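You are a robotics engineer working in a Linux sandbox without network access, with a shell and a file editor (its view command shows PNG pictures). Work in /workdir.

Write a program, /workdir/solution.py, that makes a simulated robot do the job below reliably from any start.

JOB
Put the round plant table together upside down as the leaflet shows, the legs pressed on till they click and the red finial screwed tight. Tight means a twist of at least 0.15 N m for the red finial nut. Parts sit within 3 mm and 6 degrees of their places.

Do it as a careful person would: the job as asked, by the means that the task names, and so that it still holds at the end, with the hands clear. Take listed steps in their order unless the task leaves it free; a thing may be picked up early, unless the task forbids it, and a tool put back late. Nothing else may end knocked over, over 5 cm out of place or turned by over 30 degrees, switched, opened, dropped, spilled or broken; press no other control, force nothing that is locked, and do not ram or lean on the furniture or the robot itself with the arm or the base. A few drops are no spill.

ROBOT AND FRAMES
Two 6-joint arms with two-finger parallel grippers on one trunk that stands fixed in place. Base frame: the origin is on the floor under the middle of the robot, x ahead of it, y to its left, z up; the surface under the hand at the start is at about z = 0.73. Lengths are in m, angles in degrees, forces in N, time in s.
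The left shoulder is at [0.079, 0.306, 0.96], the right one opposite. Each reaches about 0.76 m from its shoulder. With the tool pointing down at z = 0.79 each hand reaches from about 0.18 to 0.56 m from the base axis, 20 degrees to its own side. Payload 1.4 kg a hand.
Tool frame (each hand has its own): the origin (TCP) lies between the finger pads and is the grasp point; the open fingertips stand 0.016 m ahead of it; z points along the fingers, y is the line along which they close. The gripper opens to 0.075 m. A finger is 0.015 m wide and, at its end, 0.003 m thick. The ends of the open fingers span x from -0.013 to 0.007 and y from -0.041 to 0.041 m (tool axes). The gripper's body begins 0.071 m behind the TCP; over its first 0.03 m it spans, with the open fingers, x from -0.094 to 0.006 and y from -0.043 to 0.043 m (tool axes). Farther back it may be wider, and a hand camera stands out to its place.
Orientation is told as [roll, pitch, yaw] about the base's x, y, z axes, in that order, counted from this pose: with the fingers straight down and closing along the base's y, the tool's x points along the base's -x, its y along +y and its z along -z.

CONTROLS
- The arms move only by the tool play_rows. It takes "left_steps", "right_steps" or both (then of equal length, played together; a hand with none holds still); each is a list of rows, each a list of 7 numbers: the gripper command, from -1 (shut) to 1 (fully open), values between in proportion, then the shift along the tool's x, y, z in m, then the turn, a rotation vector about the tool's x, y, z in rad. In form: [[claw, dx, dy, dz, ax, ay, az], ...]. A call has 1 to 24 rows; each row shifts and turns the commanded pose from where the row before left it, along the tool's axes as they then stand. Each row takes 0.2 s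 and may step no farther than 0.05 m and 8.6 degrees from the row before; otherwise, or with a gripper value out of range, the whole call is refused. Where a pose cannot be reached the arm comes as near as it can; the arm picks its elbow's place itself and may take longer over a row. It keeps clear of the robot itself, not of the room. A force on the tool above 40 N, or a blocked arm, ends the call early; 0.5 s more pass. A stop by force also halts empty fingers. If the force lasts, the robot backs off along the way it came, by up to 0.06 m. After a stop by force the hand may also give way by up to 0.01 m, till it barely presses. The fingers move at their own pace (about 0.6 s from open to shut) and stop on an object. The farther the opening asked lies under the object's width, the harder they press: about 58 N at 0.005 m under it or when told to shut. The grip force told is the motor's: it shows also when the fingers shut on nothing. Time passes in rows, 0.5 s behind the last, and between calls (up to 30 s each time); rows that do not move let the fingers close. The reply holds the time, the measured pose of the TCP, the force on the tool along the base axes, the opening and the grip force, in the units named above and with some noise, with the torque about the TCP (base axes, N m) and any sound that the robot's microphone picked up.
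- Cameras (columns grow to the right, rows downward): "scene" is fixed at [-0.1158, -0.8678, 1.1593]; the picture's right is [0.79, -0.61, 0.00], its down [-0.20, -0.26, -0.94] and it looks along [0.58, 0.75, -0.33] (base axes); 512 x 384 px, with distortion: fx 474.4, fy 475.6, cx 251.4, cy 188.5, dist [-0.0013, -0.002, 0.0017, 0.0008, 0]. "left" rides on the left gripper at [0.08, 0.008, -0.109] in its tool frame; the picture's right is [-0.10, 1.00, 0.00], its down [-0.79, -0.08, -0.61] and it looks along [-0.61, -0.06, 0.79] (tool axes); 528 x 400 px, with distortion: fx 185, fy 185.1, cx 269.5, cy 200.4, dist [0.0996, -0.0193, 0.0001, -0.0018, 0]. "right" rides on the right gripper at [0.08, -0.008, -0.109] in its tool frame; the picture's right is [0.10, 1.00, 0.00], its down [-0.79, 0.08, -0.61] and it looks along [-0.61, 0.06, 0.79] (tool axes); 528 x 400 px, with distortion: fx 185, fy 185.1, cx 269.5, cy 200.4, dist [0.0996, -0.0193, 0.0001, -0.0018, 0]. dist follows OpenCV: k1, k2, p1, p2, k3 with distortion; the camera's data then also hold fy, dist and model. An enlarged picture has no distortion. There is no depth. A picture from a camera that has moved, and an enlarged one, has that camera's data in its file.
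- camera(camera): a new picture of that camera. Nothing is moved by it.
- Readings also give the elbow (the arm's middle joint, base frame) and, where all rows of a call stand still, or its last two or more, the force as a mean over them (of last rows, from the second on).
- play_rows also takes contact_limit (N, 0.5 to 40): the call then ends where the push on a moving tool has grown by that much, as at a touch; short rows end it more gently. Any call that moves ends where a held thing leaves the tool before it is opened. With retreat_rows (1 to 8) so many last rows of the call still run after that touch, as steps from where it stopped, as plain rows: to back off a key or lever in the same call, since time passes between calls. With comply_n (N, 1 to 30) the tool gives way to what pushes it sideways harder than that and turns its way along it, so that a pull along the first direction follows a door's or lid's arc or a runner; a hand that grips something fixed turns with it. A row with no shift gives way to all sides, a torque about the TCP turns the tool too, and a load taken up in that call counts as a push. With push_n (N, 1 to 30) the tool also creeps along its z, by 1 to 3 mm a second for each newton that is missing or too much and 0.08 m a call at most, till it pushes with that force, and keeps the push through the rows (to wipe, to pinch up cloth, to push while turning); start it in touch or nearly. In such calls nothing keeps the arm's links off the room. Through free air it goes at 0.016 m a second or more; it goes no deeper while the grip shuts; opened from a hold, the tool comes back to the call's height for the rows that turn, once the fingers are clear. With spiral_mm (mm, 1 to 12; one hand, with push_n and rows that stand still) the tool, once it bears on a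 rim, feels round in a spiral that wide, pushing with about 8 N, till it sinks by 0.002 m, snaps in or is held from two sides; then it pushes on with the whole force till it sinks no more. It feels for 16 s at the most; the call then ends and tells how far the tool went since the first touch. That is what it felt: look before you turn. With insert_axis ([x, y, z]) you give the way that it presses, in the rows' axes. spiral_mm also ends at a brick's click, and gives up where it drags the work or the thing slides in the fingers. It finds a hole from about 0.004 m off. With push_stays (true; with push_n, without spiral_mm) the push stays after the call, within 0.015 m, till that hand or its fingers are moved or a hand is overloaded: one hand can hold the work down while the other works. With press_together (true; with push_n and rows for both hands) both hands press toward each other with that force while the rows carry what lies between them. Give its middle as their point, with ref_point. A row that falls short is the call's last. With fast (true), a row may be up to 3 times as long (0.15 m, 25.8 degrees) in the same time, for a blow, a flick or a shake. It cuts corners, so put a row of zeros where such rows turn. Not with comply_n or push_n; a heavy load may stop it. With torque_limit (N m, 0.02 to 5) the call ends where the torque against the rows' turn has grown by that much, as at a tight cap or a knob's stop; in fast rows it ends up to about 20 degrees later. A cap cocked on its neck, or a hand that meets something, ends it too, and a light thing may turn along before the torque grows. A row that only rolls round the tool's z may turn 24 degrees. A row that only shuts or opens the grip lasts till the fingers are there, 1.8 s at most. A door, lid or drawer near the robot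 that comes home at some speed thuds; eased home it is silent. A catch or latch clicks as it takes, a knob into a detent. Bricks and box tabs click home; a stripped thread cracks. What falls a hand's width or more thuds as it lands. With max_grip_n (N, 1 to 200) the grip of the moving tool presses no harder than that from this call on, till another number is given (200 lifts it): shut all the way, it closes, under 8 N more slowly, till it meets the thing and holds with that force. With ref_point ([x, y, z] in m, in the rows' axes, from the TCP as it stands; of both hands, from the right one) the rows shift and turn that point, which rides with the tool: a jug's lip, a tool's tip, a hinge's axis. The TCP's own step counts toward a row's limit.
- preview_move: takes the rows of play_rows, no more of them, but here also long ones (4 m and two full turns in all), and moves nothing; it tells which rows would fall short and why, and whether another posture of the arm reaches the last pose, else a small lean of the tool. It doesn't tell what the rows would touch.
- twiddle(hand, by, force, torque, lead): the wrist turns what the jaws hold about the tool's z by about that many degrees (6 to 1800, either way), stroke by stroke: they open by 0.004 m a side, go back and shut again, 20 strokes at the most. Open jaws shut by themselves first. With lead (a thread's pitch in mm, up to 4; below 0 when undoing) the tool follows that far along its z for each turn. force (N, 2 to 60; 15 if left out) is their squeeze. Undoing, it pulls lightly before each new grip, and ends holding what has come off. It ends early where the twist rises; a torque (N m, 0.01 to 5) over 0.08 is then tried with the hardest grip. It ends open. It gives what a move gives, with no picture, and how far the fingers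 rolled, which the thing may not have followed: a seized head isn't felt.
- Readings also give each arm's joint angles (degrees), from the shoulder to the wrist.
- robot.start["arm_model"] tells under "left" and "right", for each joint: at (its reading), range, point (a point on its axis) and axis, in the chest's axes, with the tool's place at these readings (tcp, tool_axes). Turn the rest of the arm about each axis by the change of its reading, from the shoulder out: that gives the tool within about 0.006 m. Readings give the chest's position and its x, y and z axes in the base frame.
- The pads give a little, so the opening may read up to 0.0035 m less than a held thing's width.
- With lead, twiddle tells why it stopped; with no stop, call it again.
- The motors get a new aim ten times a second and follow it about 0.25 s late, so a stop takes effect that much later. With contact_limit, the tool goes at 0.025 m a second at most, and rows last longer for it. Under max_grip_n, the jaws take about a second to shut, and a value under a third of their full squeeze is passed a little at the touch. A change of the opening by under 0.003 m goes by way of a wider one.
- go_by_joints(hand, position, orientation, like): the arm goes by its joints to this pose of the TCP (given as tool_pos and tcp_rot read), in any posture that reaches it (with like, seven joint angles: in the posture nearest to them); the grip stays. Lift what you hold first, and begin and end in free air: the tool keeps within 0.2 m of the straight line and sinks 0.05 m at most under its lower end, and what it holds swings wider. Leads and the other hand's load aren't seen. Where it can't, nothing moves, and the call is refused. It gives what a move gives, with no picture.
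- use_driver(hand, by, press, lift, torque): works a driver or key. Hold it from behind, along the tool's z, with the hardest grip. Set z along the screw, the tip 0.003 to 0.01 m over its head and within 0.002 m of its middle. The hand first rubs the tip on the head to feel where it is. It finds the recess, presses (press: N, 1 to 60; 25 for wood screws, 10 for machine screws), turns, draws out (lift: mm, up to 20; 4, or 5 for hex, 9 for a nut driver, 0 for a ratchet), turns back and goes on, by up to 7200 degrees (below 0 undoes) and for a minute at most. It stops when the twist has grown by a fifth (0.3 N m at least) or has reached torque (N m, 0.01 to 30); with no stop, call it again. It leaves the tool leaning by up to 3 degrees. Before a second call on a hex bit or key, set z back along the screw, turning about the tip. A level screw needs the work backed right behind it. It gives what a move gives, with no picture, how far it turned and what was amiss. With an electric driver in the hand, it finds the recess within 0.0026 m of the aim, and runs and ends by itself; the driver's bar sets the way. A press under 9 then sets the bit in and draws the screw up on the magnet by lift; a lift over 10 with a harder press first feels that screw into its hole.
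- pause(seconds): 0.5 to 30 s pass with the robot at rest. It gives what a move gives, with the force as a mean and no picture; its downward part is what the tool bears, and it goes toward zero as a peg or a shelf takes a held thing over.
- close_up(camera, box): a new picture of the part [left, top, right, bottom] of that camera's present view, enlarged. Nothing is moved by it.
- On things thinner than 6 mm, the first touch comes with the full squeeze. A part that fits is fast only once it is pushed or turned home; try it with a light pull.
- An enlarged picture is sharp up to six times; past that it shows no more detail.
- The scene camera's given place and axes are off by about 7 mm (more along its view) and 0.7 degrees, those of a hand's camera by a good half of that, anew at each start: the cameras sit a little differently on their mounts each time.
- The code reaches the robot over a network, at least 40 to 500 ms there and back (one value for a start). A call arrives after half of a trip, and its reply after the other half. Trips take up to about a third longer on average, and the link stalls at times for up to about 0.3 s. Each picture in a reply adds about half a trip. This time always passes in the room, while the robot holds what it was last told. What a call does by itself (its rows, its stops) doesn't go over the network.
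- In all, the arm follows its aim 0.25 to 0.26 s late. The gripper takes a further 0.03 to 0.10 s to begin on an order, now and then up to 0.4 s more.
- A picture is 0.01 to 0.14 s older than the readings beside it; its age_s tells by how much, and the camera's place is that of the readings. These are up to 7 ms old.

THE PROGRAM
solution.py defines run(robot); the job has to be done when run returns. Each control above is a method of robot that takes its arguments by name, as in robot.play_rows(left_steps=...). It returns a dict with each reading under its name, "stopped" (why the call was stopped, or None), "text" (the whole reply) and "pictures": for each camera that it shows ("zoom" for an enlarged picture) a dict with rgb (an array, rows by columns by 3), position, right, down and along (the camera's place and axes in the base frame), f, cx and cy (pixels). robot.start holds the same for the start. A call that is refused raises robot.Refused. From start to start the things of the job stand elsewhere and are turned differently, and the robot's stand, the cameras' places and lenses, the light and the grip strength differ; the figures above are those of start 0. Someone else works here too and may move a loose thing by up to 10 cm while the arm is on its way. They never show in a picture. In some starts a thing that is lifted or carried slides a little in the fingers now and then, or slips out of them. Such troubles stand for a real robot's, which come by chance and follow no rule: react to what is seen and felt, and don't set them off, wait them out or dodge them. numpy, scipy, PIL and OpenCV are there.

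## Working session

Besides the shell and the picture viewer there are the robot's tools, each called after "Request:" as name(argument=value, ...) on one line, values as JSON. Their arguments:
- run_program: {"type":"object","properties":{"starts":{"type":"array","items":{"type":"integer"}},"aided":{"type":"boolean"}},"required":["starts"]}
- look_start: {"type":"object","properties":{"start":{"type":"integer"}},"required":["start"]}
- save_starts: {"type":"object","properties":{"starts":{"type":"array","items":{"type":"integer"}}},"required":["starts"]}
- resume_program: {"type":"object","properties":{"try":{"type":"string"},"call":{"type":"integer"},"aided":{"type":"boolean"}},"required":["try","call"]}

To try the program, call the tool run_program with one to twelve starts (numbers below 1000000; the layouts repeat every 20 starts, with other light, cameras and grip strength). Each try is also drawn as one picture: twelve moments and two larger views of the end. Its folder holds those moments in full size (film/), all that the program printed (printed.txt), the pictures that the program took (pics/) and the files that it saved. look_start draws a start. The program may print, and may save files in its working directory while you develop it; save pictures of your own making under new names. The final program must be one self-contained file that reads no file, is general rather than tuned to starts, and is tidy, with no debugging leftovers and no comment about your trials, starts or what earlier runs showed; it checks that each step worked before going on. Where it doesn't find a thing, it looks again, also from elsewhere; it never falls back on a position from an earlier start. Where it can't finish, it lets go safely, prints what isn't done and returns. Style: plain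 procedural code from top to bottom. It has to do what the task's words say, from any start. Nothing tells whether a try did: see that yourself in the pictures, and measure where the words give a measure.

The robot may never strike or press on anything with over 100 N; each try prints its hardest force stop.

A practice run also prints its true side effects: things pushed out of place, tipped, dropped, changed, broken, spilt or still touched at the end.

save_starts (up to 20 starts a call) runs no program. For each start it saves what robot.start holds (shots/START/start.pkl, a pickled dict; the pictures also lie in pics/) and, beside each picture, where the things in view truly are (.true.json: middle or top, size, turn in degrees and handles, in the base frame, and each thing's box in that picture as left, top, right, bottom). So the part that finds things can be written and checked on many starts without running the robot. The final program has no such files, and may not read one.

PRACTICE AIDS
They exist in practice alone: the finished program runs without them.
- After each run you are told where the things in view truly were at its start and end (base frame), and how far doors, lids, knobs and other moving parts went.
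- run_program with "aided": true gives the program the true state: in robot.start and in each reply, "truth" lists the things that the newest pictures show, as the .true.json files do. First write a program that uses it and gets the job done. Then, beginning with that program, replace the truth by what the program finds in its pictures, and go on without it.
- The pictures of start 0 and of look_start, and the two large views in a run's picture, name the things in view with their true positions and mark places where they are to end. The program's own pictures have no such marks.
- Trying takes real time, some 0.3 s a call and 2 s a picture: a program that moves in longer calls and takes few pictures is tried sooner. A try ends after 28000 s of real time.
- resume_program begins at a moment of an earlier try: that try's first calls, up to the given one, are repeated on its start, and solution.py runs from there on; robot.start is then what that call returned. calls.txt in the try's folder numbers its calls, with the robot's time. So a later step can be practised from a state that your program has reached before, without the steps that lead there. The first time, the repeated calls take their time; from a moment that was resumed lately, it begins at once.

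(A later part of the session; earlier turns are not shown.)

```bash
cd /workdir && ls && wc -l src/*.py && cat mk.sh && cat src/a_geom.py src/b_shapes.py
```

```text
W.pkl
build.py
dev.py
e1.py
e2.py
e3.py
e4.py
e5.py
grid.py
kin.py
m1.py
m2.py
m3.py
m4.py
m5.py
m6.py
m7.py
m8.py
mk.sh
mont.py
pics
runs
shots
solution.py
src
start0
t1.py
t10.py
t11.py
t12.py
t13.py
t2.py
t3.py
t4.py
t5.py
t6.py
t7.py
t8.py
t9.py
tab.py
v
x13.pkl
  207 src/a_geom.py
  110 src/b_shapes.py
  153 src/c_vision.py
  322 src/d_arm.py
  143 src/e_look.py
  237 src/f_find.py
   46 src/y_dev.py
 1218 total
#!/bin/bash
# usage: mk.sh main.py
cat /workdir/src/[a-y]_*.py $1 > /workdir/solution.py
python3 -m pyflakes /workdir/solution.py 2>/dev/null | head; python3 -c "import ast;ast.parse(open('/workdir/solution.py').read())"
"""Puts the round plant table together upside down, in the order of its leaflet.

Every part, the parts board and the hands have a solid model. Poses are found by fitting the edges of these models
to the pictures. The parts board is the reference: each picture of a hand camera tells where that hand truly is, and
this feeds a running calibration of the arm.
"""
import itertools

import cv2
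import numpy as np
from scipy.sparse.csgraph import dijkstra
from scipy.spatial import ConvexHull

MM = 0.001
DEG = np.pi / 180
X, Y, Z = np.eye(3)
HANDS = ('left', 'right')


class Setback(Exception):
    """A step did not work out; the job goes on from what is seen then."""


# ---------------------------------------------------------------------------------------------------------- poses

def turn(vector):
    """The rotation matrix of a rotation vector."""
    return cv2.Rodrigues(np.array(vector, float))[0]


def turn_vector(rotation):
    return cv2.Rodrigues(np.ascontiguousarray(rotation))[0].ravel()


def pose(position=(0, 0, 0), rotation=np.eye(3)):
    T = np.eye(4)
    T[:3, :3], T[:3, 3] = rotation, position
    return T


def inverse(T):
    return np.linalg.inv(T)


def apply(T, points):
    return np.asarray(points) @ T[:3, :3].T + T[:3, 3]


def shifted(T, by):
    return pose(T[:3, 3] + by, T[:3, :3])


def nudged(T, twist):
    """T shifted by twist[:3] and turned about its own origin by twist[3:], both in the outer axes."""
    R = turn(twist[3:]) @ T[:3, :3]
    return pose(T[:3, 3] + twist[:3], 1.5 * R - 0.5 * R @ R.T @ R)


def twist_between(A, B):
    """The twist that nudges A to B."""
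    return np.concatenate([B[:3, 3] - A[:3, 3], turn_vector(B[:3, :3] @ A[:3, :3].T)])


def length(vectors):
    return np.sqrt(np.sum(np.square(vectors), axis=-1))


def unit(vectors):
    return vectors / np.maximum(length(vectors), 1e-12)[..., None]


def angle_between(a, b):
    return np.arccos(np.clip(unit(a) @ unit(b), -1, 1))


def swing(a, b):
    """The least rotation that takes direction a to direction b."""
    axis = np.cross(a, b)
    if length(axis) < 1e-9:
        axis = np.cross(a, [0.3, 0.5, 0.8])
    return turn(unit(axis) * angle_between(a, b))


# --------------------------------------------------------------------------------------------------------- solids

COLOURS = dict(bench=(205, 175, 130), felt=(125, 138, 135), beech=(200, 155, 112), pine=(205, 165, 100),
               dowel=(190, 160, 115), walnut=(72, 48, 38), cherry=(180, 105, 60), red=(145, 52, 36),
               brass=(170, 135, 60), hole=(50, 28, 16), hand=(46, 44, 42), paper=(215, 208, 200))
PAINT = {name: index for index, name in enumerate(COLOURS)}
PALETTE = np.array(list(COLOURS.values()), float)


def hull(paint, corners_mm):
    """A convex solid round the given corners."""
    corners = np.array(corners_mm, float) * MM
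    planes = ConvexHull(corners).equations
    planes = planes[np.unique(planes.round(6) + 0.0, axis=0, return_index=True)[1]]
    on = np.abs(corners @ planes[:, :3].T + planes[:, 3]) < 1e-7
    edges = [corners[[i, j]] for i, j in itertools.combinations(range(len(corners)), 2) if np.sum(on[i] & on[j]) > 1]
    middle = (corners.min(0) + corners.max(0)) / 2
    return dict(paint=PAINT[paint], planes=planes, corners=corners, edges=np.array(edges), middle=middle,
                reach=length(corners - middle).max())


def box(paint, xs, ys, zs, yaw=0.0):
    return hull(paint, np.array(list(itertools.product(xs, ys, zs))) @ turn(yaw * Z).T)


def lathe(paint, profile_mm, at_mm=(0, 0)):
    """A solid turned about an upright axis; the profile lists (radius, height) from below."""
    profile = np.array([(0, profile_mm[0][1]), *profile_mm, (0, profile_mm[-1][1])], float) * MM
    radii, heights = profile[:, 0], profile[:, 1] + 2e-6 * np.arange(len(profile))
    foot = np.array([*at_mm, 0]) * MM
    return dict(paint=PAINT[paint], radii=radii, heights=heights, slopes=np.diff(radii) / np.diff(heights), foot=foot,
                middle=foot + Z * (heights[0] + heights[-1]) / 2, reach=np.hypot(radii.max(), np.ptp(heights) / 2))


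def hole(radius_mm, at_mm, height_mm):
    """The mouth of a hole, as a dark disc in a level face."""
    return lathe('hole', [(radius_mm, height_mm - 0.03), (radius_mm, height_mm + 0.03)], at_mm)


def ray_hits(solid, eye, rays):
    """Distance to a solid along each ray (inf for a miss), and the normal there."""
    each = np.arange(len(rays))
    if 'planes' in solid:
        normals, offsets = solid['planes'][:, :3], solid['planes'][:, 3]
        rate = rays @ normals.T + 1e-13
        t = -(normals @ eye + offsets) / rate
        entry = np.where(rate < 0, t, -np.inf)
        face = entry.argmax(1)
        depth = entry[each, face]
        return np.where((depth > 0) & (depth < np.where(rate > 0, t, np.inf).min(1)), depth, np.inf), normals[face]
    lead = rays @ (solid['middle'] - eye)
    start = eye - solid['foot'] + lead[:, None] * rays
    low, high, slopes = solid['heights'][:-1], solid['heights'][1:], solid['slopes']
    radius = solid['radii'][:-1] + slopes * (start[:, 2:] - low)
    growth = slopes * rays[:, 2:]
    a = np.sum(rays[:, :2] ** 2, 1, keepdims=True) - growth ** 2 + 1e-13
    b = np.sum(start[:, :2] * rays[:, :2], 1, keepdims=True) - radius * growth
    c = np.sum(start[:, :2] ** 2, 1, keepdims=True) - radius ** 2
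    square = b * b - a * c
    t = (-b - np.sqrt(np.abs(square))) / a
    z = start[:, 2:] + t * rays[:, 2:]
    t = np.where((square >= 0) & (z >= low) & (z <= high) & (t + lead[:, None] > 0), t, np.inf)
    band = t.argmin(1)
    t = t[each, band]
    outward = unit((start + np.where(np.isfinite(t), t, 0)[:, None] * rays)[:, :2])
    return t + lead, unit(np.column_stack([outward, -slopes[band]]))


def cast(bodies, eye, rays):
    """What each ray meets first: distance, normal, paint and the body's index (-1: the bench)."""
    depth, normal = np.full(len(rays), 9.0), np.tile(Z, (len(rays), 1))
    paint, owner = np.full(len(rays), PAINT['bench']), np.full(len(rays), -1)
    for index, body in enumerate(bodies):
        R = body['T'][:3, :3]
        local_eye, local_rays = (eye - body['T'][:3, 3]) @ R, rays @ R
        for solid in body['solids']:
            to = solid['middle'] - local_eye
            tangent = to @ to - solid['reach'] ** 2
            near = np.flatnonzero(local_rays @ to > (np.sqrt(tangent) if tangent > 0 else -9))
            if len(near):
                t, n = ray_hits(solid, local_eye, local_rays[near])
                first = t < depth[near]
                near = near[first]
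                depth[near], normal[near], paint[near], owner[near] = t[first], n[first] @ R.T, solid['paint'], index
    return depth, normal, paint, owner


def solid_distance(solid, points):
    """About how far points lie outside a solid; below zero inside."""
    if 'planes' in solid:
        return (points @ solid['planes'][:, :3].T + solid['planes'][:, 3]).max(-1)
    heights, z = solid['heights'], points[..., 2]
    side = length((points - solid['foot'])[..., :2]) - np.interp(z, heights[1:-1], solid['radii'][1:-1])
    ends = np.maximum(heights[0] - z, z - heights[-1])
    return np.where((side > 0) & (ends > 0), np.hypot(side, ends), np.maximum(side, ends))


def along_lines(lines, spacing):
    """Evenly spaced points on line segments, with their directions."""
    spans = lines[:, 1] - lines[:, 0]
    counts = np.round(length(spans) / spacing + 0.2).astype(int)
    which = np.repeat(np.arange(len(lines)), counts)
    share = (np.arange(len(which)) - np.repeat(np.cumsum(counts) - counts, counts) + 0.5) / counts[which]
    return lines[which, 0] + share[:, None] * spans[which], unit(spans)[which]


def ring(radius, height, angles):
    return np.stack(np.broadcast_arrays(radius * np.cos(angles), radius * np.sin(angles), height), -1)


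def solid_edges(solid, eye, spacing):
    """Points and directions on all creases of a solid and on its outline as seen from eye."""
    if 'planes' in solid:
        return along_lines(solid['edges'], spacing)
    radii, heights, eye = solid['radii'], solid['heights'], eye - solid['foot']
    cosine = (radii[:-1] + solid['slopes'] * (eye[2] - heights[:-1])) / (length(eye[:2]) + 1e-9)
    bands = np.tile(np.flatnonzero(np.abs(cosine) < 1), 2)
    angles = np.arctan2(eye[1], eye[0]) + np.arccos(cosine[bands]) * np.repeat([1, -1], len(bands) // 2)
    found = [along_lines(np.stack([ring(radii[bands + k], heights[bands + k], angles) for k in (0, 1)], 1), spacing)]
    bends = np.abs(np.diff(np.arctan2(np.diff(heights), np.diff(radii))))
    for k in np.flatnonzero(bends > 15 * DEG) + 1:
        angles = np.linspace(0, 2 * np.pi, max(8, int(2 * np.pi * radii[k] / spacing)), endpoint=False)
        found.append((ring(radii[k], heights[k], angles), ring(1.0, 0.0, angles + np.pi / 2)))
    return np.vstack([points for points, _ in found]) + solid['foot'], np.vstack([ways for _, ways in found])


# ------------------------------------------------------------------------------------------ the kit and the hands

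BENCH_Z = 0.73
BOARD_HEIGHT = 9 * MM
CORNERS = [(60, 60), (-60, 60), (-60, -60), (60, -60)]
RAIL_DOWELS = [at for a in (-28, 28) for b in (-60, 60) for at in ((a, b), (b, a))]
TENON_SPAN = 60 * np.sqrt(2)
STRETCHER_ARMS = [box('cherry', (side * 12.5, side * 99), (-12, 12), (0, 12)) for side in (-1, 1)] + [
    hole(5.2, (side * TENON_SPAN, 0), z) for side in (-1, 1) for z in (0, 12)]

SOLIDS = dict(
    board=[box('pine', (-149.8, 149.8), (-400, 400), (0, 8)), box('felt', (-149.8, 149.8), (-400, 400), (8, 9))]
    + [box('pine', (121, 130.6), (-15.7, 15.7), (9, 17), yaw * DEG) for yaw in (45, 135, 225, 315)]
    + [box('pine', (x - 3.9, x + 3.9), (y - 19.9, y + 19.9), (9, 14))
       for x in (34.2, 56.4, 94.2, 116.4) for y in (-204.4, -325.8)]
    + [box('pine', (x - 11.8, x + 11.8), (y - 4.8, y + 4.8), (9, 16.8)) for x in (-100, -35) for y in (-210, -320)],
    top=[lathe('beech', [(113, 0), (120, 3), (120, 10), (113, 16)])]
    + [lathe('dowel', [(4.9, 16), (4.9, 30.3), (3.6, 32)], at) for at in CORNERS]
    + [lathe('dowel', [(2.9, 16), (2.9, 24.6), (1.9, 26)], at) for at in RAIL_DOWELS],
    rail=[box('walnut', (-45.5, 45.5), (-6.5, 6.5), (0, 30)), hole(3.5, (-28, 0), 0), hole(3.5, (28, 0), 0)],
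    leg=[lathe('beech', [(13.4, 0), (13.5, 34), (10, 37), (10, 40), (13.4, 44), (13.5, 47), (10.5, 51), (13, 64),
                         (12.5, 80), (9, 121), (12, 126), (12, 135)]),
         lathe('beech', [(4.5, 135), (4.5, 154.2), (2.7, 156)]), hole(5.3, (0, 0), 0)],
    lower=STRETCHER_ARMS + [box('cherry', (-12.5, 12.5), (-12, 12), (0, 6)),
                            lathe('brass', [(2.9, 6), (2.9, 18), (2.1, 19)])],
    upper=STRETCHER_ARMS + [box('cherry', (-12.5, 12.5), (-12, 12), (6, 12)), hole(3.7, (0, 0), 6),
                            hole(3.7, (0, 0), 12)],
    nut=[lathe('red', [(10.5, 0), (12.5, 2), (12.5, 12), (9, 16), (4, 18)]), hole(3.6, (0, 0), 0)],
    foot=[lathe('walnut', [(10, 0), (14, 4.4), (14, 14.4), (11, 19.6)]), hole(4.9, (0, 0), 0)])


LEAFLET = [hull('paper', [(x + back, y, z) for x, z in ((0, 0), (152, 263)) for back in (0, 3) for y in (-214, 214)])]
EASEL = [hull('paper', [(x, y, z) for x, z in ((0, 0), (152, 263), (165, 263), (165, 0)) for y in (-214, 214)])]
STAND = [box('hand', (-100, 162), (-430, 430), (782, 850))]


def finger(side):
    """One finger, with its pad in the plane y = 0 of the tool, from slices of (z, back x, inner y, outer y)."""
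    slices = [(15.5, -6.2, -0.2, 2.6), (-10.9, -28.6, 0.7, 7.5), (-40, -55, 2.6, 19.8), (-52, -92, 3.4, 24.8),
              (-68, -92, 3.4, 24.8)]
    return [hull('hand', [(x, side * y, z) for z, back, *ys in pair for x in (back, 6.5) for y in ys])
            for pair in zip(slices, slices[1:])]


def surface_points(solids, spacing):
    """Points all over the surface of these solids, corners and edges first."""
    points = []
    for solid in solids:
        if 'planes' in solid:
            points += [solid['corners'], along_lines(solid['edges'], spacing / 2)[0]]
            steps = np.linspace(0, 1, 2 + int(4 * solid['reach'] / spacing))
            shares = np.array([(a, b, 1 - a - b) for a in steps for b in steps if a + b <= 1])
            points += list(shares @ solid['corners'][ConvexHull(solid['corners']).simplices])
        else:
            profile = np.column_stack([solid['radii'], solid['heights']])
            for radius, height in [*profile, *along_lines(np.stack([profile[:-1], profile[1:]], 1), spacing)[0]]:
                angles = np.linspace(0, 2 * np.pi, 4 + int(10 * radius / spacing), endpoint=False)
                points.append(solid['foot'] + ring(radius, height, angles))
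    points, kept = np.vstack(points), []
    while len(points):
        kept.append(points[0])
        points = points[length(points - points[0]) > 0.75 * spacing]
    return np.array(kept)


FINGERS = {side: finger(side) for side in (-1, 1)}
PALM = [box('hand', (-93, 6), (-42, 42), (-88, -62)), box('hand', (-92, -70), (-15, 15), (-108, -88)),
        lathe('hand', [(29, -198), (29, -88)], (-44, 0))]
CAMERA_BOOM = [lathe('hand', [(11, -139), (19, -125), (19, -119), (11, -105)], (85, 0)),
               box('hand', (-15, 70), (-6, 6), (-128, -117))]
FINGER_POINTS = {side: np.vstack([solids[0]['corners'], surface_points(solids[:1], 6 * MM),
                                  surface_points(solids[1:], 13 * MM)]) for side, solids in FINGERS.items()}
PALM_POINTS = surface_points(PALM, 20 * MM)
BOOM_POINTS = surface_points(CAMERA_BOOM, 13 * MM)
POINTS = {kind: surface_points([s for s in solids if s['paint'] != PAINT['hole']], 8 * MM)
          for kind, solids in SOLIDS.items() if kind not in ('board', 'top')}
POINTS['top'] = ring(0.12, np.array([[0], [0.014]]), np.arange(0, 360, 10) * DEG).reshape(-1, 3)
MIDDLES = {kind: (points[:, 2].max() / 2) * Z for kind, points in POINTS.items()}
KIT = dict(rail=4, leg=4, lower=1, upper=1, nut=1, foot=4)
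MATERIALS = dict(rail='walnut', leg='beech', lower='cherry', upper='cherry', nut='red', foot='walnut')
ROUND = ('leg', 'nut', 'foot')

# Which of its own axes a loose part may have pointing up.
UPS = dict(rail=(Z, Y, X, -Y, -X, -Z), leg=(Z, X), lower=(Z, Y, -Y, -Z), upper=(Z, Y, -Y, -Z), nut=(Z, X, -Z),
           foot=(Z, X, -Z))


def make_body(kind, T, **more):
    return dict(kind=kind, solids=SOLIDS[kind], T=T, **more)


def middle_of(part):
    return apply(part['T'], MIDDLES[part['kind']])


def points_of(part):
    return apply(part['T'], POINTS[part['kind']])


def resting_pose(kind, up, yaw):
    """The pose of a part that rests on the plane z = 0 with its middle over the origin."""
    R = turn(yaw * Z) @ (turn(np.pi * X) if up[2] < 0 else swing(up, Z))
    return pose(-R @ MIDDLES[kind] - ((POINTS[kind] - MIDDLES[kind]) @ up).min() * Z, R)


def hand_bodies(T, opening):
    fingers = [dict(solids=FINGERS[side], T=T @ pose(side * opening / 2 * Y)) for side in (-1, 1)]
    return fingers + [dict(solids=PALM, T=T)]
```

```bash
cd /workdir && cat src/c_vision.py src/d_arm.py
```

```text
# ------------------------------------------------------------------------------------------------------- pictures

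def make_view(picture):
    """A picture with its lens and the pose T of its camera (x right, y down, z along)."""
    axes = np.column_stack([picture['right'], picture['down'], picture['along']])
    return dict(T=pose(picture['position'], turn(turn_vector(axes))), rgb=np.asarray(picture['rgb'], np.float32),
                f=np.array([picture['f'], picture.get('fy', picture['f'])]), dist=picture.get('dist', np.zeros(5)),
                centre=np.array([picture['cx'], picture['cy']]), size=np.array(picture['rgb'].shape[1::-1]))


def distort(view, ideal):
    k1, k2, p1, p2, k3 = view['dist']
    a, b = ideal[..., 0], ideal[..., 1]
    r2 = np.minimum(a * a + b * b, 4.0)
    scale = 1 + r2 * (k1 + r2 * (k2 + r2 * k3))
    return np.stack([a * scale + 2 * p1 * a * b + p2 * (r2 + 2 * a * a),
                     b * scale + 2 * p2 * a * b + p1 * (r2 + 2 * b * b)], -1)


def project(view, points):
    local = (points - view['T'][:3, 3]) @ view['T'][:3, :3]
    ideal = np.clip(local[..., :2] / np.maximum(local[..., 2:], 1e-6), -9, 9)
    return view['centre'] + view['f'] * distort(view, ideal)


def pixel_rays(view, pixels):
    seen = ideal = (pixels - view['centre']) / view['f']
    for _ in range(8):
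        ideal = ideal + 0.85 * (seen - distort(view, ideal))
    return unit(np.concatenate([ideal, np.ones_like(ideal[..., :1])], -1)) @ view['T'][:3, :3].T


def in_frame(view, pixels, margin=0):
    return np.all((pixels >= margin) & (pixels <= view['size'] - 1 - margin), -1)


def resolution(view, points):
    """Pixels per millimetre at these points."""
    return view['f'][0] * MM / length(points - view['T'][:3, 3])


def in_sight(view, points, bodies):
    """Which points are in the picture and not hidden by the bodies or the hands."""
    rays = points - view['T'][:3, 3]
    depth = cast(bodies + view['hands'], view['T'][:3, 3], unit(rays))[0]
    return in_frame(view, project(view, points), 3) & (depth > length(rays) - 4 * MM)


def sample(view, pixels):
    """The colours at a two-dimensional array of pixels."""
    return cv2.remap(view['rgb'], pixels.astype(np.float32), None, cv2.INTER_CUBIC, borderMode=cv2.BORDER_REPLICATE)


CONTRAST = np.array([[1 / 3, 1 / 3, 1 / 3], [2, 0, -2], [1.5, -1.5, 0]])


def visible_edges(view, bodies, others, spacing):
    """The edges that the bodies should show: points, pixels, normals in the picture, paint on either side."""
    eye, points, ways = view['T'][:3, 3], [], []
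    for body in bodies:
        local_eye = apply(inverse(body['T']), eye)
        for solid in body['solids']:
            at, way = solid_edges(solid, local_eye, spacing * length(solid['middle'] - local_eye) / view['f'][0])
            points.append(apply(body['T'], at))
            ways.append(way @ body['T'][:3, :3].T)
    points, ways = np.vstack(points), np.vstack(ways)
    across = np.cross(ways, unit(points - eye))
    keep = in_frame(view, project(view, points), 4) & (length(across) > 0.3)
    points, ways, across = points[keep], ways[keep], unit(across[keep])
    rays = unit(np.vstack([points - 0.04 * MM * across, points + 0.04 * MM * across]) - eye)
    depth, normal, paint, _ = (a.reshape(2, len(points), *a.shape[1:]) for a in cast(bodies + others, eye, rays))
    outline = (paint[0] != paint[1]) | (np.abs(depth[0] - depth[1]) > 3 * MM)
    keep = (depth.min(0) > length(points - eye) - 1.5 * MM) & (outline | (np.sum(normal[0] * normal[1], 1) < 0.8))
    keep &= depth.min(0) < length(points - eye) + 1.5 * MM
    points, ways, across = points[keep], ways[keep], across[keep]
    pixels = project(view, points)
    slopes = np.stack([project(view, points + 1e-5 * axis) - pixels for axis in (X, Y, Z)], -1) / 1e-5
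    normals = unit(np.einsum('nij,nj->ni', slopes, ways)) @ [[0, 1], [-1, 0]]
    normals *= np.sign(np.einsum('ni,nij,nj->n', normals, slopes, across))[:, None]
    return dict(points=points, pixels=pixels, normals=normals, slopes=np.einsum('ni,nij->nj', normals, slopes),
                paint=paint.T[keep], outline=outline[keep])


def edge_candidates(view, edges, reach):
    """For each expected edge, the offsets (px) and strengths of the likeliest real edges within reach of it."""
    step = max(0.5, reach / 24)
    offsets = np.arange(-np.ceil(reach / step) - 3, np.ceil(reach / step) + 4) * step
    line = edges['pixels'][:, None] + offsets[:, None] * edges['normals'][:, None]
    beside = (edges['normals'] @ [[0, 1], [-1, 0]])[:, None]
    colours = sum(sample(view, line + k * beside) for k in (-1.5, -0.5, 0.5, 1.5)) / 4
    change = (colours[:, 4:] + 2 * colours[:, 3:-1] - 2 * colours[:, 1:-3] - colours[:, :-4]) @ CONTRAST.T / 4
    expected = (PALETTE[edges['paint'][:, 1]] - PALETTE[edges['paint'][:, 0]]) @ CONTRAST.T
    score = np.where(length(expected)[:, None] > 65, np.einsum('nsc,nc->ns', change, unit(expected)),
                     np.abs(change[..., 0]))
    score = score / (colours.mean((1, 2))[:, None] + 30)
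    before, here, after = score[:, :-2], score[:, 1:-1], score[:, 2:]
    peaks = np.where((here > before) & (here >= after) & in_frame(view, line[:, 3:-3], 1), here, 0)
    exact = offsets[3:-3] + step * (before - after) / np.minimum(2 * (before - 2 * here + after), -1e-9)
    best = np.argsort(-peaks, 1)[:, :4]
    peaks = np.take_along_axis(peaks, best, 1)
    strength = np.clip((peaks - 0.015) / 0.05, 0, 1) * peaks / np.maximum(peaks[:, :1], 1e-9)
    return np.where(strength > 0, np.take_along_axis(exact, best, 1), 0), strength


def match_edges(rates, offsets, strength, weight, reach, information, pull):
    """The change of the unknowns that lays the expected edges on real ones, by soft matches that grow ever sharper.

    rates tells how each edge moves (px) with each unknown; information and pull are the prior. Also returned are the
    information won and how well each edge was met (0 to 1).
    """
    change = np.zeros(rates.shape[1])
    for share in np.linspace(0, 1.25, 11):
        width = (reach / 2) ** max(1 - share, 0) * np.maximum(0.8, reach / 12) ** min(share, 1)
        misses = offsets - (rates @ change)[:, None]
        likely = strength * np.exp(-0.5 * (misses / width[:, None]) ** 2)
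        likely /= likely.sum(1, keepdims=True) + 0.08
        met = likely.sum(1)
        sure = weight / (0.6 * width) ** 2
        won = rates.T @ (rates * (sure * met)[:, None])
        change = np.linalg.solve(information + won, information @ pull + rates.T @ (sure * (likely * offsets).sum(1)))
    return change, won, met


def spread(shift, tilt):
    """The information matrix of a pose that is known to these standard deviations."""
    return np.diag(1 / np.concatenate([np.broadcast_to(shift, 3), np.broadcast_to(tilt, 3)]) ** 2)


def fit_pose(views, bodies, others, prior, information, reaches, start=None):
    """Moves the bodies, which ride on the frame prior, till their edges lie on those in the views.

    Returns that frame's new pose T, the information won, and the share and number of outline points that met a real edge.
    """
    T, local = prior if start is None else start, inverse(prior)
    for reach in reaches:
        moved = [dict(body, T=T @ local @ body['T']) for body in bodies]
        parts = []
        for view in views:
            edges = visible_edges(view, moved, others + view.get('hands', []), 4 + reach / 4)
            if len(edges['points']):
                rates = np.hstack([edges['slopes'], np.cross(edges['points'] - T[:3, 3], edges['slopes'])])
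                weight = np.where(edges['outline'], 1.0, 0.5) * min(0.5, 40 / len(rates))
                parts.append((rates, *edge_candidates(view, edges, reach), weight, np.full(len(rates), float(reach)),
                              edges['outline']))
        if not parts:
            return dict(T=T, won=np.zeros((6, 6)), share=0.0, count=0)
        *data, outline = (np.concatenate(column) for column in zip(*parts))
        change, won, met = match_edges(*data, information, twist_between(T, prior))
        T = nudged(T, change)
    count = met[outline].sum()
    return dict(T=T, won=won, share=count / max(outline.sum(), 1), count=count)


# ----------------------------------------------------------------------------------------------- the arms' model

JOINT_AXES = (2, 1, 1, 1, 2, 0)
LINKS = np.array([(0, 0, 0), (0.02, 0, 0), (0, 0, 0.264), (0.245, 0, 0.06), (0.074, 0, 0), (0, 0, 0)])
TOOL = pose((0.1661, 0, -0.0438), turn(90 * DEG * Y))
LOWEST = np.array([-110, -60, -62, -85, -80, -114]) * DEG
HIGHEST = np.array([110, 114, 78, 85, 80, 114]) * DEG
LEVERS = np.array([0.45, 0.45, 0.4, 0.25, 0.18, 0.1])
FRICTION = np.array([0.2, 0.6, 0.4, 0.4, 0.45, 0.4]) * DEG
STIFFNESS = np.array([80.0, 80.0, 80.0, 10.0, 10.0, 10.0])
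FULL_OPENING = 0.075

# An arm's errors, six numbers each: joint offsets, sag per N m, backlash, the base's pose, the tool's pose, and a
# rest that holds only near the present posture.
ERROR_GUESS = np.array([[0] * 6, [0, 0.08, 0.18, 0.45, 0.4, 0], [-0.15, -0.05, -0.04, -0.04, -0.08, -0.05],
                        [0] * 6, [0] * 6, [0] * 6]) * DEG
ERROR_SPREAD = np.array([[1.6 * DEG] * 6, np.array([0.01, 0.07, 0.13, 0.25, 0.3, 0.3]) * DEG, [0.05 * DEG] * 6,
                         [8 * MM] * 3 + [DEG] * 3, [3 * MM] * 3 + [0.5 * DEG] * 3, [0.7 * MM] * 3 + [0.15 * DEG] * 3])


def joint_frames(arm, angles):
    """The frames behind each joint, and the tool's, for any number of postures."""
    frames = [np.broadcast_to(pose(arm['base']), angles.shape[:-1] + (4, 4))]
    for joint, axis in enumerate(JOINT_AXES):
        step = np.tile(pose(LINKS[joint]), angles.shape[:-1] + (1, 1))
        a, b = (axis + 1) % 3, (axis + 2) % 3
        step[..., a, a] = step[..., b, b] = np.cos(angles[..., joint])
        step[..., b, a] = np.sin(angles[..., joint])
        step[..., a, b] = -step[..., b, a]
        frames.append(frames[-1] @ step)
    return frames[1:] + [frames[-1] @ TOOL]


def jacobian(frames, point):
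    """How a point on the tool shifts and turns with each joint."""
    axes = np.stack([frame[..., :3, axis] for frame, axis in zip(frames, JOINT_AXES)], -2)
    origins = np.stack([frame[..., :3, 3] for frame in frames[:6]], -2)
    return np.concatenate([np.cross(axes, point[..., None, :] - origins), axes], -1).swapaxes(-1, -2)


def joint_errors(arm, angles):
    frames = joint_frames(arm, angles)
    weights = [(1, LINKS[2] / 2, 13.0), (2, LINKS[3] / 2, 9.0), (3, LINKS[4] * 0.7, 4.5), (4, 0.06 * X, 10.0)]
    torque = sum(-weight * jacobian(frames, (frames[link] @ [*at, 1])[..., :3])[..., 2, :] * (np.arange(6) <= link)
                 for link, at, weight in weights)
    return arm['errors'][0] + arm['errors'][1] * torque + arm['errors'][2] * arm['lash']


def mountings(arm):
    """The true poses of an arm's base and tool, each counted from where the readings have it."""
    pivot = pose(arm['base'] + [0.3, 0, -0.15])
    return nudged(pivot, arm['errors'][3]) @ inverse(pivot), nudged(np.eye(4), arm['errors'][4] + arm['errors'][5])


def hand_pose(arm, angles=None):
    """Where the hand truly is at these joint readings."""
    angles = arm['angles'] if angles is None else angles
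    base, tool = mountings(arm)
    return base @ joint_frames(arm, angles + joint_errors(arm, angles))[-1] @ tool


def posture_for(arm, T):
    """The joint readings that truly bring the hand to T (one pose or many); NaN where it is too far."""
    base, tool = mountings(arm)
    wrist = inverse(base) @ T @ inverse(TOOL @ tool)
    x, y, z = np.moveaxis(wrist[..., :3, 3] - arm['base'], -1, 0)
    heading = np.arctan2(y, x)
    cos, sin = np.cos(heading)[..., None], np.sin(heading)[..., None]
    ahead, aside = cos * wrist[..., 0, :3] + sin * wrist[..., 1, :3], cos * wrist[..., 1, :3] - sin * wrist[..., 0, :3]
    pitch = np.arctan2(-wrist[..., 2, 0], ahead[..., 0])
    out, up = np.hypot(x, y) - LINKS[1, 0] - LINKS[4, 0] * np.cos(pitch), z + LINKS[4, 0] * np.sin(pitch)
    upper, fore, span = LINKS[2, 2], length(LINKS[3]), np.hypot(out, up)
    cosine = (upper ** 2 + span ** 2 - fore ** 2) / (2 * upper * span)
    shoulder = np.pi / 2 - np.arctan2(up, out) - np.arccos(np.where(np.abs(cosine) < 1, cosine, np.nan))
    slope = np.arctan2(LINKS[3, 2], LINKS[3, 0]) - np.arctan2(up - upper * np.cos(shoulder),
                                                              out - upper * np.sin(shoulder))
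    angles = np.stack([heading, shoulder, slope - shoulder, pitch - slope, np.arcsin(np.clip(aside[..., 0], -1, 1)),
                       np.arctan2(-aside[..., 2], aside[..., 1])], -1)
    return angles - joint_errors(arm, angles - arm['errors'][0])


def room_in_joints(angles):
    """How far postures are from the nearest joint limit; below zero beyond it."""
    return np.nan_to_num(np.minimum(angles - LOWEST, HIGHEST - angles), nan=-1.0).min(-1)


def error_rates(arm):
    """How the hand's true pose changes with each of the arm's errors."""
    here, steps = hand_pose(arm), np.eye(36).reshape(36, 6, 6) * 0.002
    return np.column_stack([twist_between(here, hand_pose(dict(arm, errors=arm['errors'] + step))) / 0.002
                            for step in steps])


def learn_errors(arm, rates, T, won):
    """Takes it into the arm's calibration that a picture, with the information won, put the hand at T."""
    before = rates @ arm['doubt'] @ rates.T
    gain = arm['doubt'] @ rates.T @ np.linalg.inv(before)
    for _ in range(2):
        arm['errors'] = arm['errors'] + (gain @ twist_between(hand_pose(arm), T)).reshape(6, 6)
    doubt = arm['doubt'] - gain @ (before - np.linalg.inv(np.linalg.inv(before) + won)) @ gain.T
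    arm['doubt'] = (doubt + doubt.T) / 2


def fade_rest(arm, kept):
    """Forgets a share of that part of the calibration which holds only for one posture."""
    arm['errors'][5] *= kept
    arm['doubt'][30:] *= kept
    arm['doubt'][:, 30:] *= kept
    arm['doubt'][30:, 30:] += (1 - kept ** 2) * np.diag(ERROR_SPREAD[5] ** 2)


def read_arm(arm, reply):
    """Takes over an arm's readings; its joint angles are refined by the tool's pose, which is told more finely."""
    name = arm['name']
    roll, pitch, yaw = np.array(reply[name + '_tcp_rot']) * DEG
    arm['read'] = pose(reply[name + '_tool_pos'], turn(yaw * Z) @ turn(pitch * Y) @ turn(roll * X) @ turn(np.pi * Y))
    angles = (np.delete(reply[name + '_joint angles'], 2) - [0, 0, 90, 0, 90, 0]) * arm['signs'] * DEG
    frames = joint_frames(arm, angles)
    scale = np.repeat([12.0, 1.0], 3)
    rates = jacobian(frames, frames[-1][:3, 3]) * scale[:, None]
    angles += np.linalg.solve(rates.T @ rates + np.eye(6), rates.T @ (scale * twist_between(frames[-1], arm['read'])))
    moved = angles - arm.get('angles', angles)
    arm['lash'] = np.clip(arm['lash'] + moved / (0.15 * DEG), -1, 1)
    fade_rest(arm, np.exp(-length(moved) / 0.4))
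    arm.update(angles=angles, moved=moved, opening=reply[name + '_opening'], squeeze=reply[name + '_grip_force'],
               force=np.array(reply.get(name + '_mean force', reply[name + '_wrist_force'])))


def make_arm(start, name):
    side = 1 if name == 'left' else -1
    base = np.array([*start['arm_model'][name]['point'][0][:2], 0]) + start['chest position']
    arm = dict(name=name, side=side, base=base, signs=np.array([-side, 1, 1, 1, side, -side]), lash=np.zeros(6),
               errors=ERROR_GUESS.copy(), doubt=np.diag(ERROR_SPREAD.ravel() ** 2), claw=1.0, held=None,
               leads=np.array([-FRICTION, FRICTION]))
    read_arm(arm, start)
    arm.update(aim=arm['angles'], mount=inverse(arm['read']) @ make_view(start['pictures'][name])['T'])
    learn_errors(arm, error_rates(arm), arm['read'], spread(5 * MM, 5 * DEG))
    return arm


# ------------------------------------------------------------------------------------------- keeping clear of things

def other_arm(world, arm):
    return world['arms'][HANDS[arm['name'] == 'left']]


LIMBS = [lathe('hand', [(36, -30), (36, 295)]), hull('hand', [(x, y, z + x / 4) for x in (-35, 280) for y in (-36, 36)
                                                              for z in (-36, 50)]),
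         box('hand', (0, 105), (-36, 36), (-32, 95))]


def arm_bodies(arm, angles=None):
    """An arm as an obstacle, with its hand, its camera and what it holds."""
    angles = arm['angles'] if angles is None else angles
    T, frames = hand_pose(arm, angles), joint_frames(arm, angles)
    bodies = hand_bodies(T, arm['opening']) + [dict(solids=CAMERA_BOOM, T=T @ pose(arm['side'] * 8 * MM * Y))]
    bodies += [dict(solids=[limb], T=frame) for limb, frame in zip(LIMBS, frames[1:4])]
    return bodies + ([dict(arm['held'], T=T @ arm['grip'])] if arm['held'] else [])


def resting_parts(world):
    return [part for part in world['parts'] if not any(arm['held'] is part for arm in world['arms'].values())]


def without(bodies, *left_out):
    return [body for body in bodies if not any(body is other for other in left_out)]


def scenery(world):
    return [world['board'], world['top']] + world['fixtures'] + resting_parts(world)


def obstacles(world, arm):
    return scenery(world) + world['unknown'] + [dict(body, berth=0.02) for body in arm_bodies(other_arm(world, arm))]


def distances(bodies, points):
    """The distance of each point from the bench and from the bodies less their berth, up to 0.07 m."""
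    flat = points.reshape(-1, 3)
    least = np.minimum(flat[:, 2] - BENCH_Z, 0.07)
    for body in bodies:
        middles = np.array([solid['middle'] for solid in body['solids']])
        reach = max(length(solid['middle'] - middles.mean(0)) + solid['reach'] for solid in body['solids'])
        near = np.flatnonzero(length(flat - apply(body['T'], middles.mean(0))) < reach + 0.07)
        local = apply(inverse(body['T']), flat[near])
        for solid in body['solids'] if len(near) else []:
            close = np.abs(local[:, 2] - solid['middle'][2]) < solid['reach'] + 0.03
            found = solid_distance(solid, local[close]) - body.get('berth', 0)
            least[near[close]] = np.minimum(least[near[close]], found)
    return least.reshape(points.shape[:-1])


def hand_points(arm, opening):
    fingers = [FINGER_POINTS[side] + side * opening / 2 * Y for side in (-1, 1)]
    return np.vstack(fingers + [PALM_POINTS, BOOM_POINTS + arm['side'] * 8 * MM * Y])


def carried_points(arm):
    """The hand as it is now, with what it holds, in the tool's frame."""
    held = [apply(arm['grip'], POINTS[arm['held']['kind']])] if arm['held'] else []
    return np.vstack([hand_points(arm, arm['opening'])] + held)


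def spread_out(poses, points):
    return points @ poses[:, :3, :3].swapaxes(1, 2) + poses[:, None, :3, 3]


def clearance(arm, postures, points, bodies):
    """For each posture, how far the tool's points, the wrist and the forearm stay from the bodies."""
    frames = joint_frames(arm, postures)
    bones = np.concatenate([spread_out(frames[2], np.linspace(0.3, 1, 5)[:, None] * LINKS[3]),
                            spread_out(frames[3], np.array([(0.074, 0, 0.06), (0.04, 0, 0.04)]))], 1)
    found = distances(bodies, np.concatenate([bones, spread_out(hand_pose(arm, postures), points)], 1))
    return np.minimum(found[:, :bones.shape[1]].min(1) - 0.038, found.min(1))


def between(start, goal, step):
    count = max(2, int(length((goal - start) * LEVERS) / step) + 2)
    return start + np.linspace(0, 1, count)[:, None] * (goal - start)


def find_path(world, arm, goal):
    """Postures that lead to the goal well clear of everything: the shortest way through ever wider samples."""
    start, points, bodies = arm['angles'], carried_points(arm), obstacles(world, arm)
    ends = np.array([start, goal])
    at_ends = clearance(arm, ends, points, bodies)

    def free(postures, margin):
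        away = length((postures[:, None] - ends) * LEVERS)
        needed = np.minimum(margin, (at_ends - 1.5 * MM + 0.1 * away).min(1))
        return clearance(arm, postures, points, bodies) >= needed

    random = np.random.default_rng(0)
    for count, scatter, margin in ((0, 0, 0.018), (40, 0.04, 0.018), (60, 0.09, 0.016), (100, 0.16, 0.010)):
        samples = start + random.uniform(-0.2, 1.2, (count, 1)).clip(0, 1) * (goal - start)
        samples += (random.normal(size=(count, 6)) * [0.6, 1, 1, 0.5, 0.3, 0.3] - [0, 0.8, 0.5, 0, 0, 0]) * scatter / LEVERS
        nodes = np.vstack([ends, samples.clip(LOWEST, HIGHEST)])
        nodes = nodes[free(nodes, margin)]
        costs, cleared = length((nodes[:, None] - nodes) * LEVERS) + 0.02, set()
        for _ in range(count + 1):
            total, previous = dijkstra(costs, indices=1, return_predecessors=True)
            if np.isinf(total[0]):
                break
            way = [0]
            while way[-1] != 1:
                way.append(previous[way[-1]])
            for a, b in zip(way, way[1:]):
                if (a, b) not in cleared and not free(between(nodes[a], nodes[b], 0.015), margin).all():
                    costs[a, b] = costs[b, a] = np.inf
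                    break
                cleared.add((a, b))
            else:
                return list(nodes[way[1:]])
    raise Setback('no clear way for the %s arm' % arm['name'])


# ------------------------------------------------------------------------------------------------ moving the arms

def take_reply(world, reply):
    for arm in world['arms'].values():
        read_arm(arm, reply)
    world['heard'] += reply['text']
    return reply


def reset_aim(world, arm):
    """Makes the arm's commanded pose known, by ordering it to where it stands."""
    R = arm['read'][:3, :3] @ turn(np.pi * Y)
    angles = np.array([np.arctan2(R[2, 1], R[2, 2]), -np.arcsin(R[2, 0]), np.arctan2(R[1, 0], R[0, 0])]) / DEG
    like = np.insert(arm['angles'] * arm['signs'] / DEG + [0, 0, 90, 0, 90, 0], 2, 0)
    arm['aim'] = arm['angles']
    take_reply(world, world['robot'].go_by_joints(hand=arm['name'], position=arm['read'][:3, 3].tolist(),
                                                  orientation=angles.tolist(), like=like.tolist()))


def play(world, arm, aims, opening=None, pace=0.04, **options):
    """Leads the motors' aim through these postures, at up to pace metres a row."""
    if opening is not None:
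        arm['claw'] = float(np.clip(2 * opening / FULL_OPENING - 1, -1, 1))
    steps = []
    for start, goal in zip([arm['aim'], *aims], aims):
        fine = joint_frames(arm, start + np.linspace(0, 1, 9)[:, None] * (goal - start))[-1]
        twists = np.array([twist_between(a, b) for a, b in zip(fine, fine[1:])])
        count = 1 + int(8 * max(length(twists[:, :3]).max(), length(twists[:, 3:]).max() * 0.31) / pace)
        steps += [start + (goal - start) * (k + 1) / count for k in range(count)]
    for first in range(0, len(steps), 24):
        batch = steps[first:first + 24]
        poses = joint_frames(arm, np.array([arm['aim'], *batch]))[-1]
        rows = [[arm['claw'], *twist_between(np.eye(4), step).tolist()] for step in inverse(poses[:-1]) @ poses[1:]]
        reply = take_reply(world, world['robot'].play_rows(**{arm['name'] + '_steps': rows}, **options))
        arm['aim'] = batch[-1]
        if reply['stopped']:
            arm['aim'] = arm['angles']
            raise Setback('the %s arm was stopped: %s' % (arm['name'], reply['stopped']))


def follow(world, arm, postures, opening=None, pace=0.04):
    """Moves through these postures; the aim leads each joint by what its friction holds back."""
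    aims, lead = [], (arm['aim'] - arm['angles']).clip(-FRICTION, FRICTION)
    for start, goal in zip([arm['angles'], *postures], postures):
        lead = np.where(np.abs(goal - start) > 0.05 * DEG, np.sign(goal - start) * FRICTION, lead)
        aims.append(goal + lead)
    arm['leads'] = np.array([-FRICTION, FRICTION])
    play(world, arm, aims + aims[-1:], opening, pace)


def travel(world, arm, goal, opening=None):
    follow(world, arm, find_path(world, arm, goal), opening)


def inch(world, arm, goal):
    """One fine step towards a posture; learns by how much the aim has to lead each joint either way."""
    error = goal - arm['angles']
    wanted = np.sign(error) * (np.abs(error) * LEVERS > 0.25 * MM)
    rest = arm['angles'] + 0.7 * (arm['aim'] - arm['angles']) + 0.3 * arm['leads'].mean(0)
    play(world, arm, [np.where(wanted == 0, rest, goal + np.where(wanted > 0, arm['leads'][1], arm['leads'][0]))])
    lead = (arm['aim'] - arm['angles']).clip(-3 * FRICTION, 3 * FRICTION)
    for row, way in enumerate((-1, 1)):
        slid = way * arm['moved'] > 0.1 * DEG
        arm['leads'][row] = np.where(slid | (way * lead > way * arm['leads'][row]), lead, arm['leads'][row])
```

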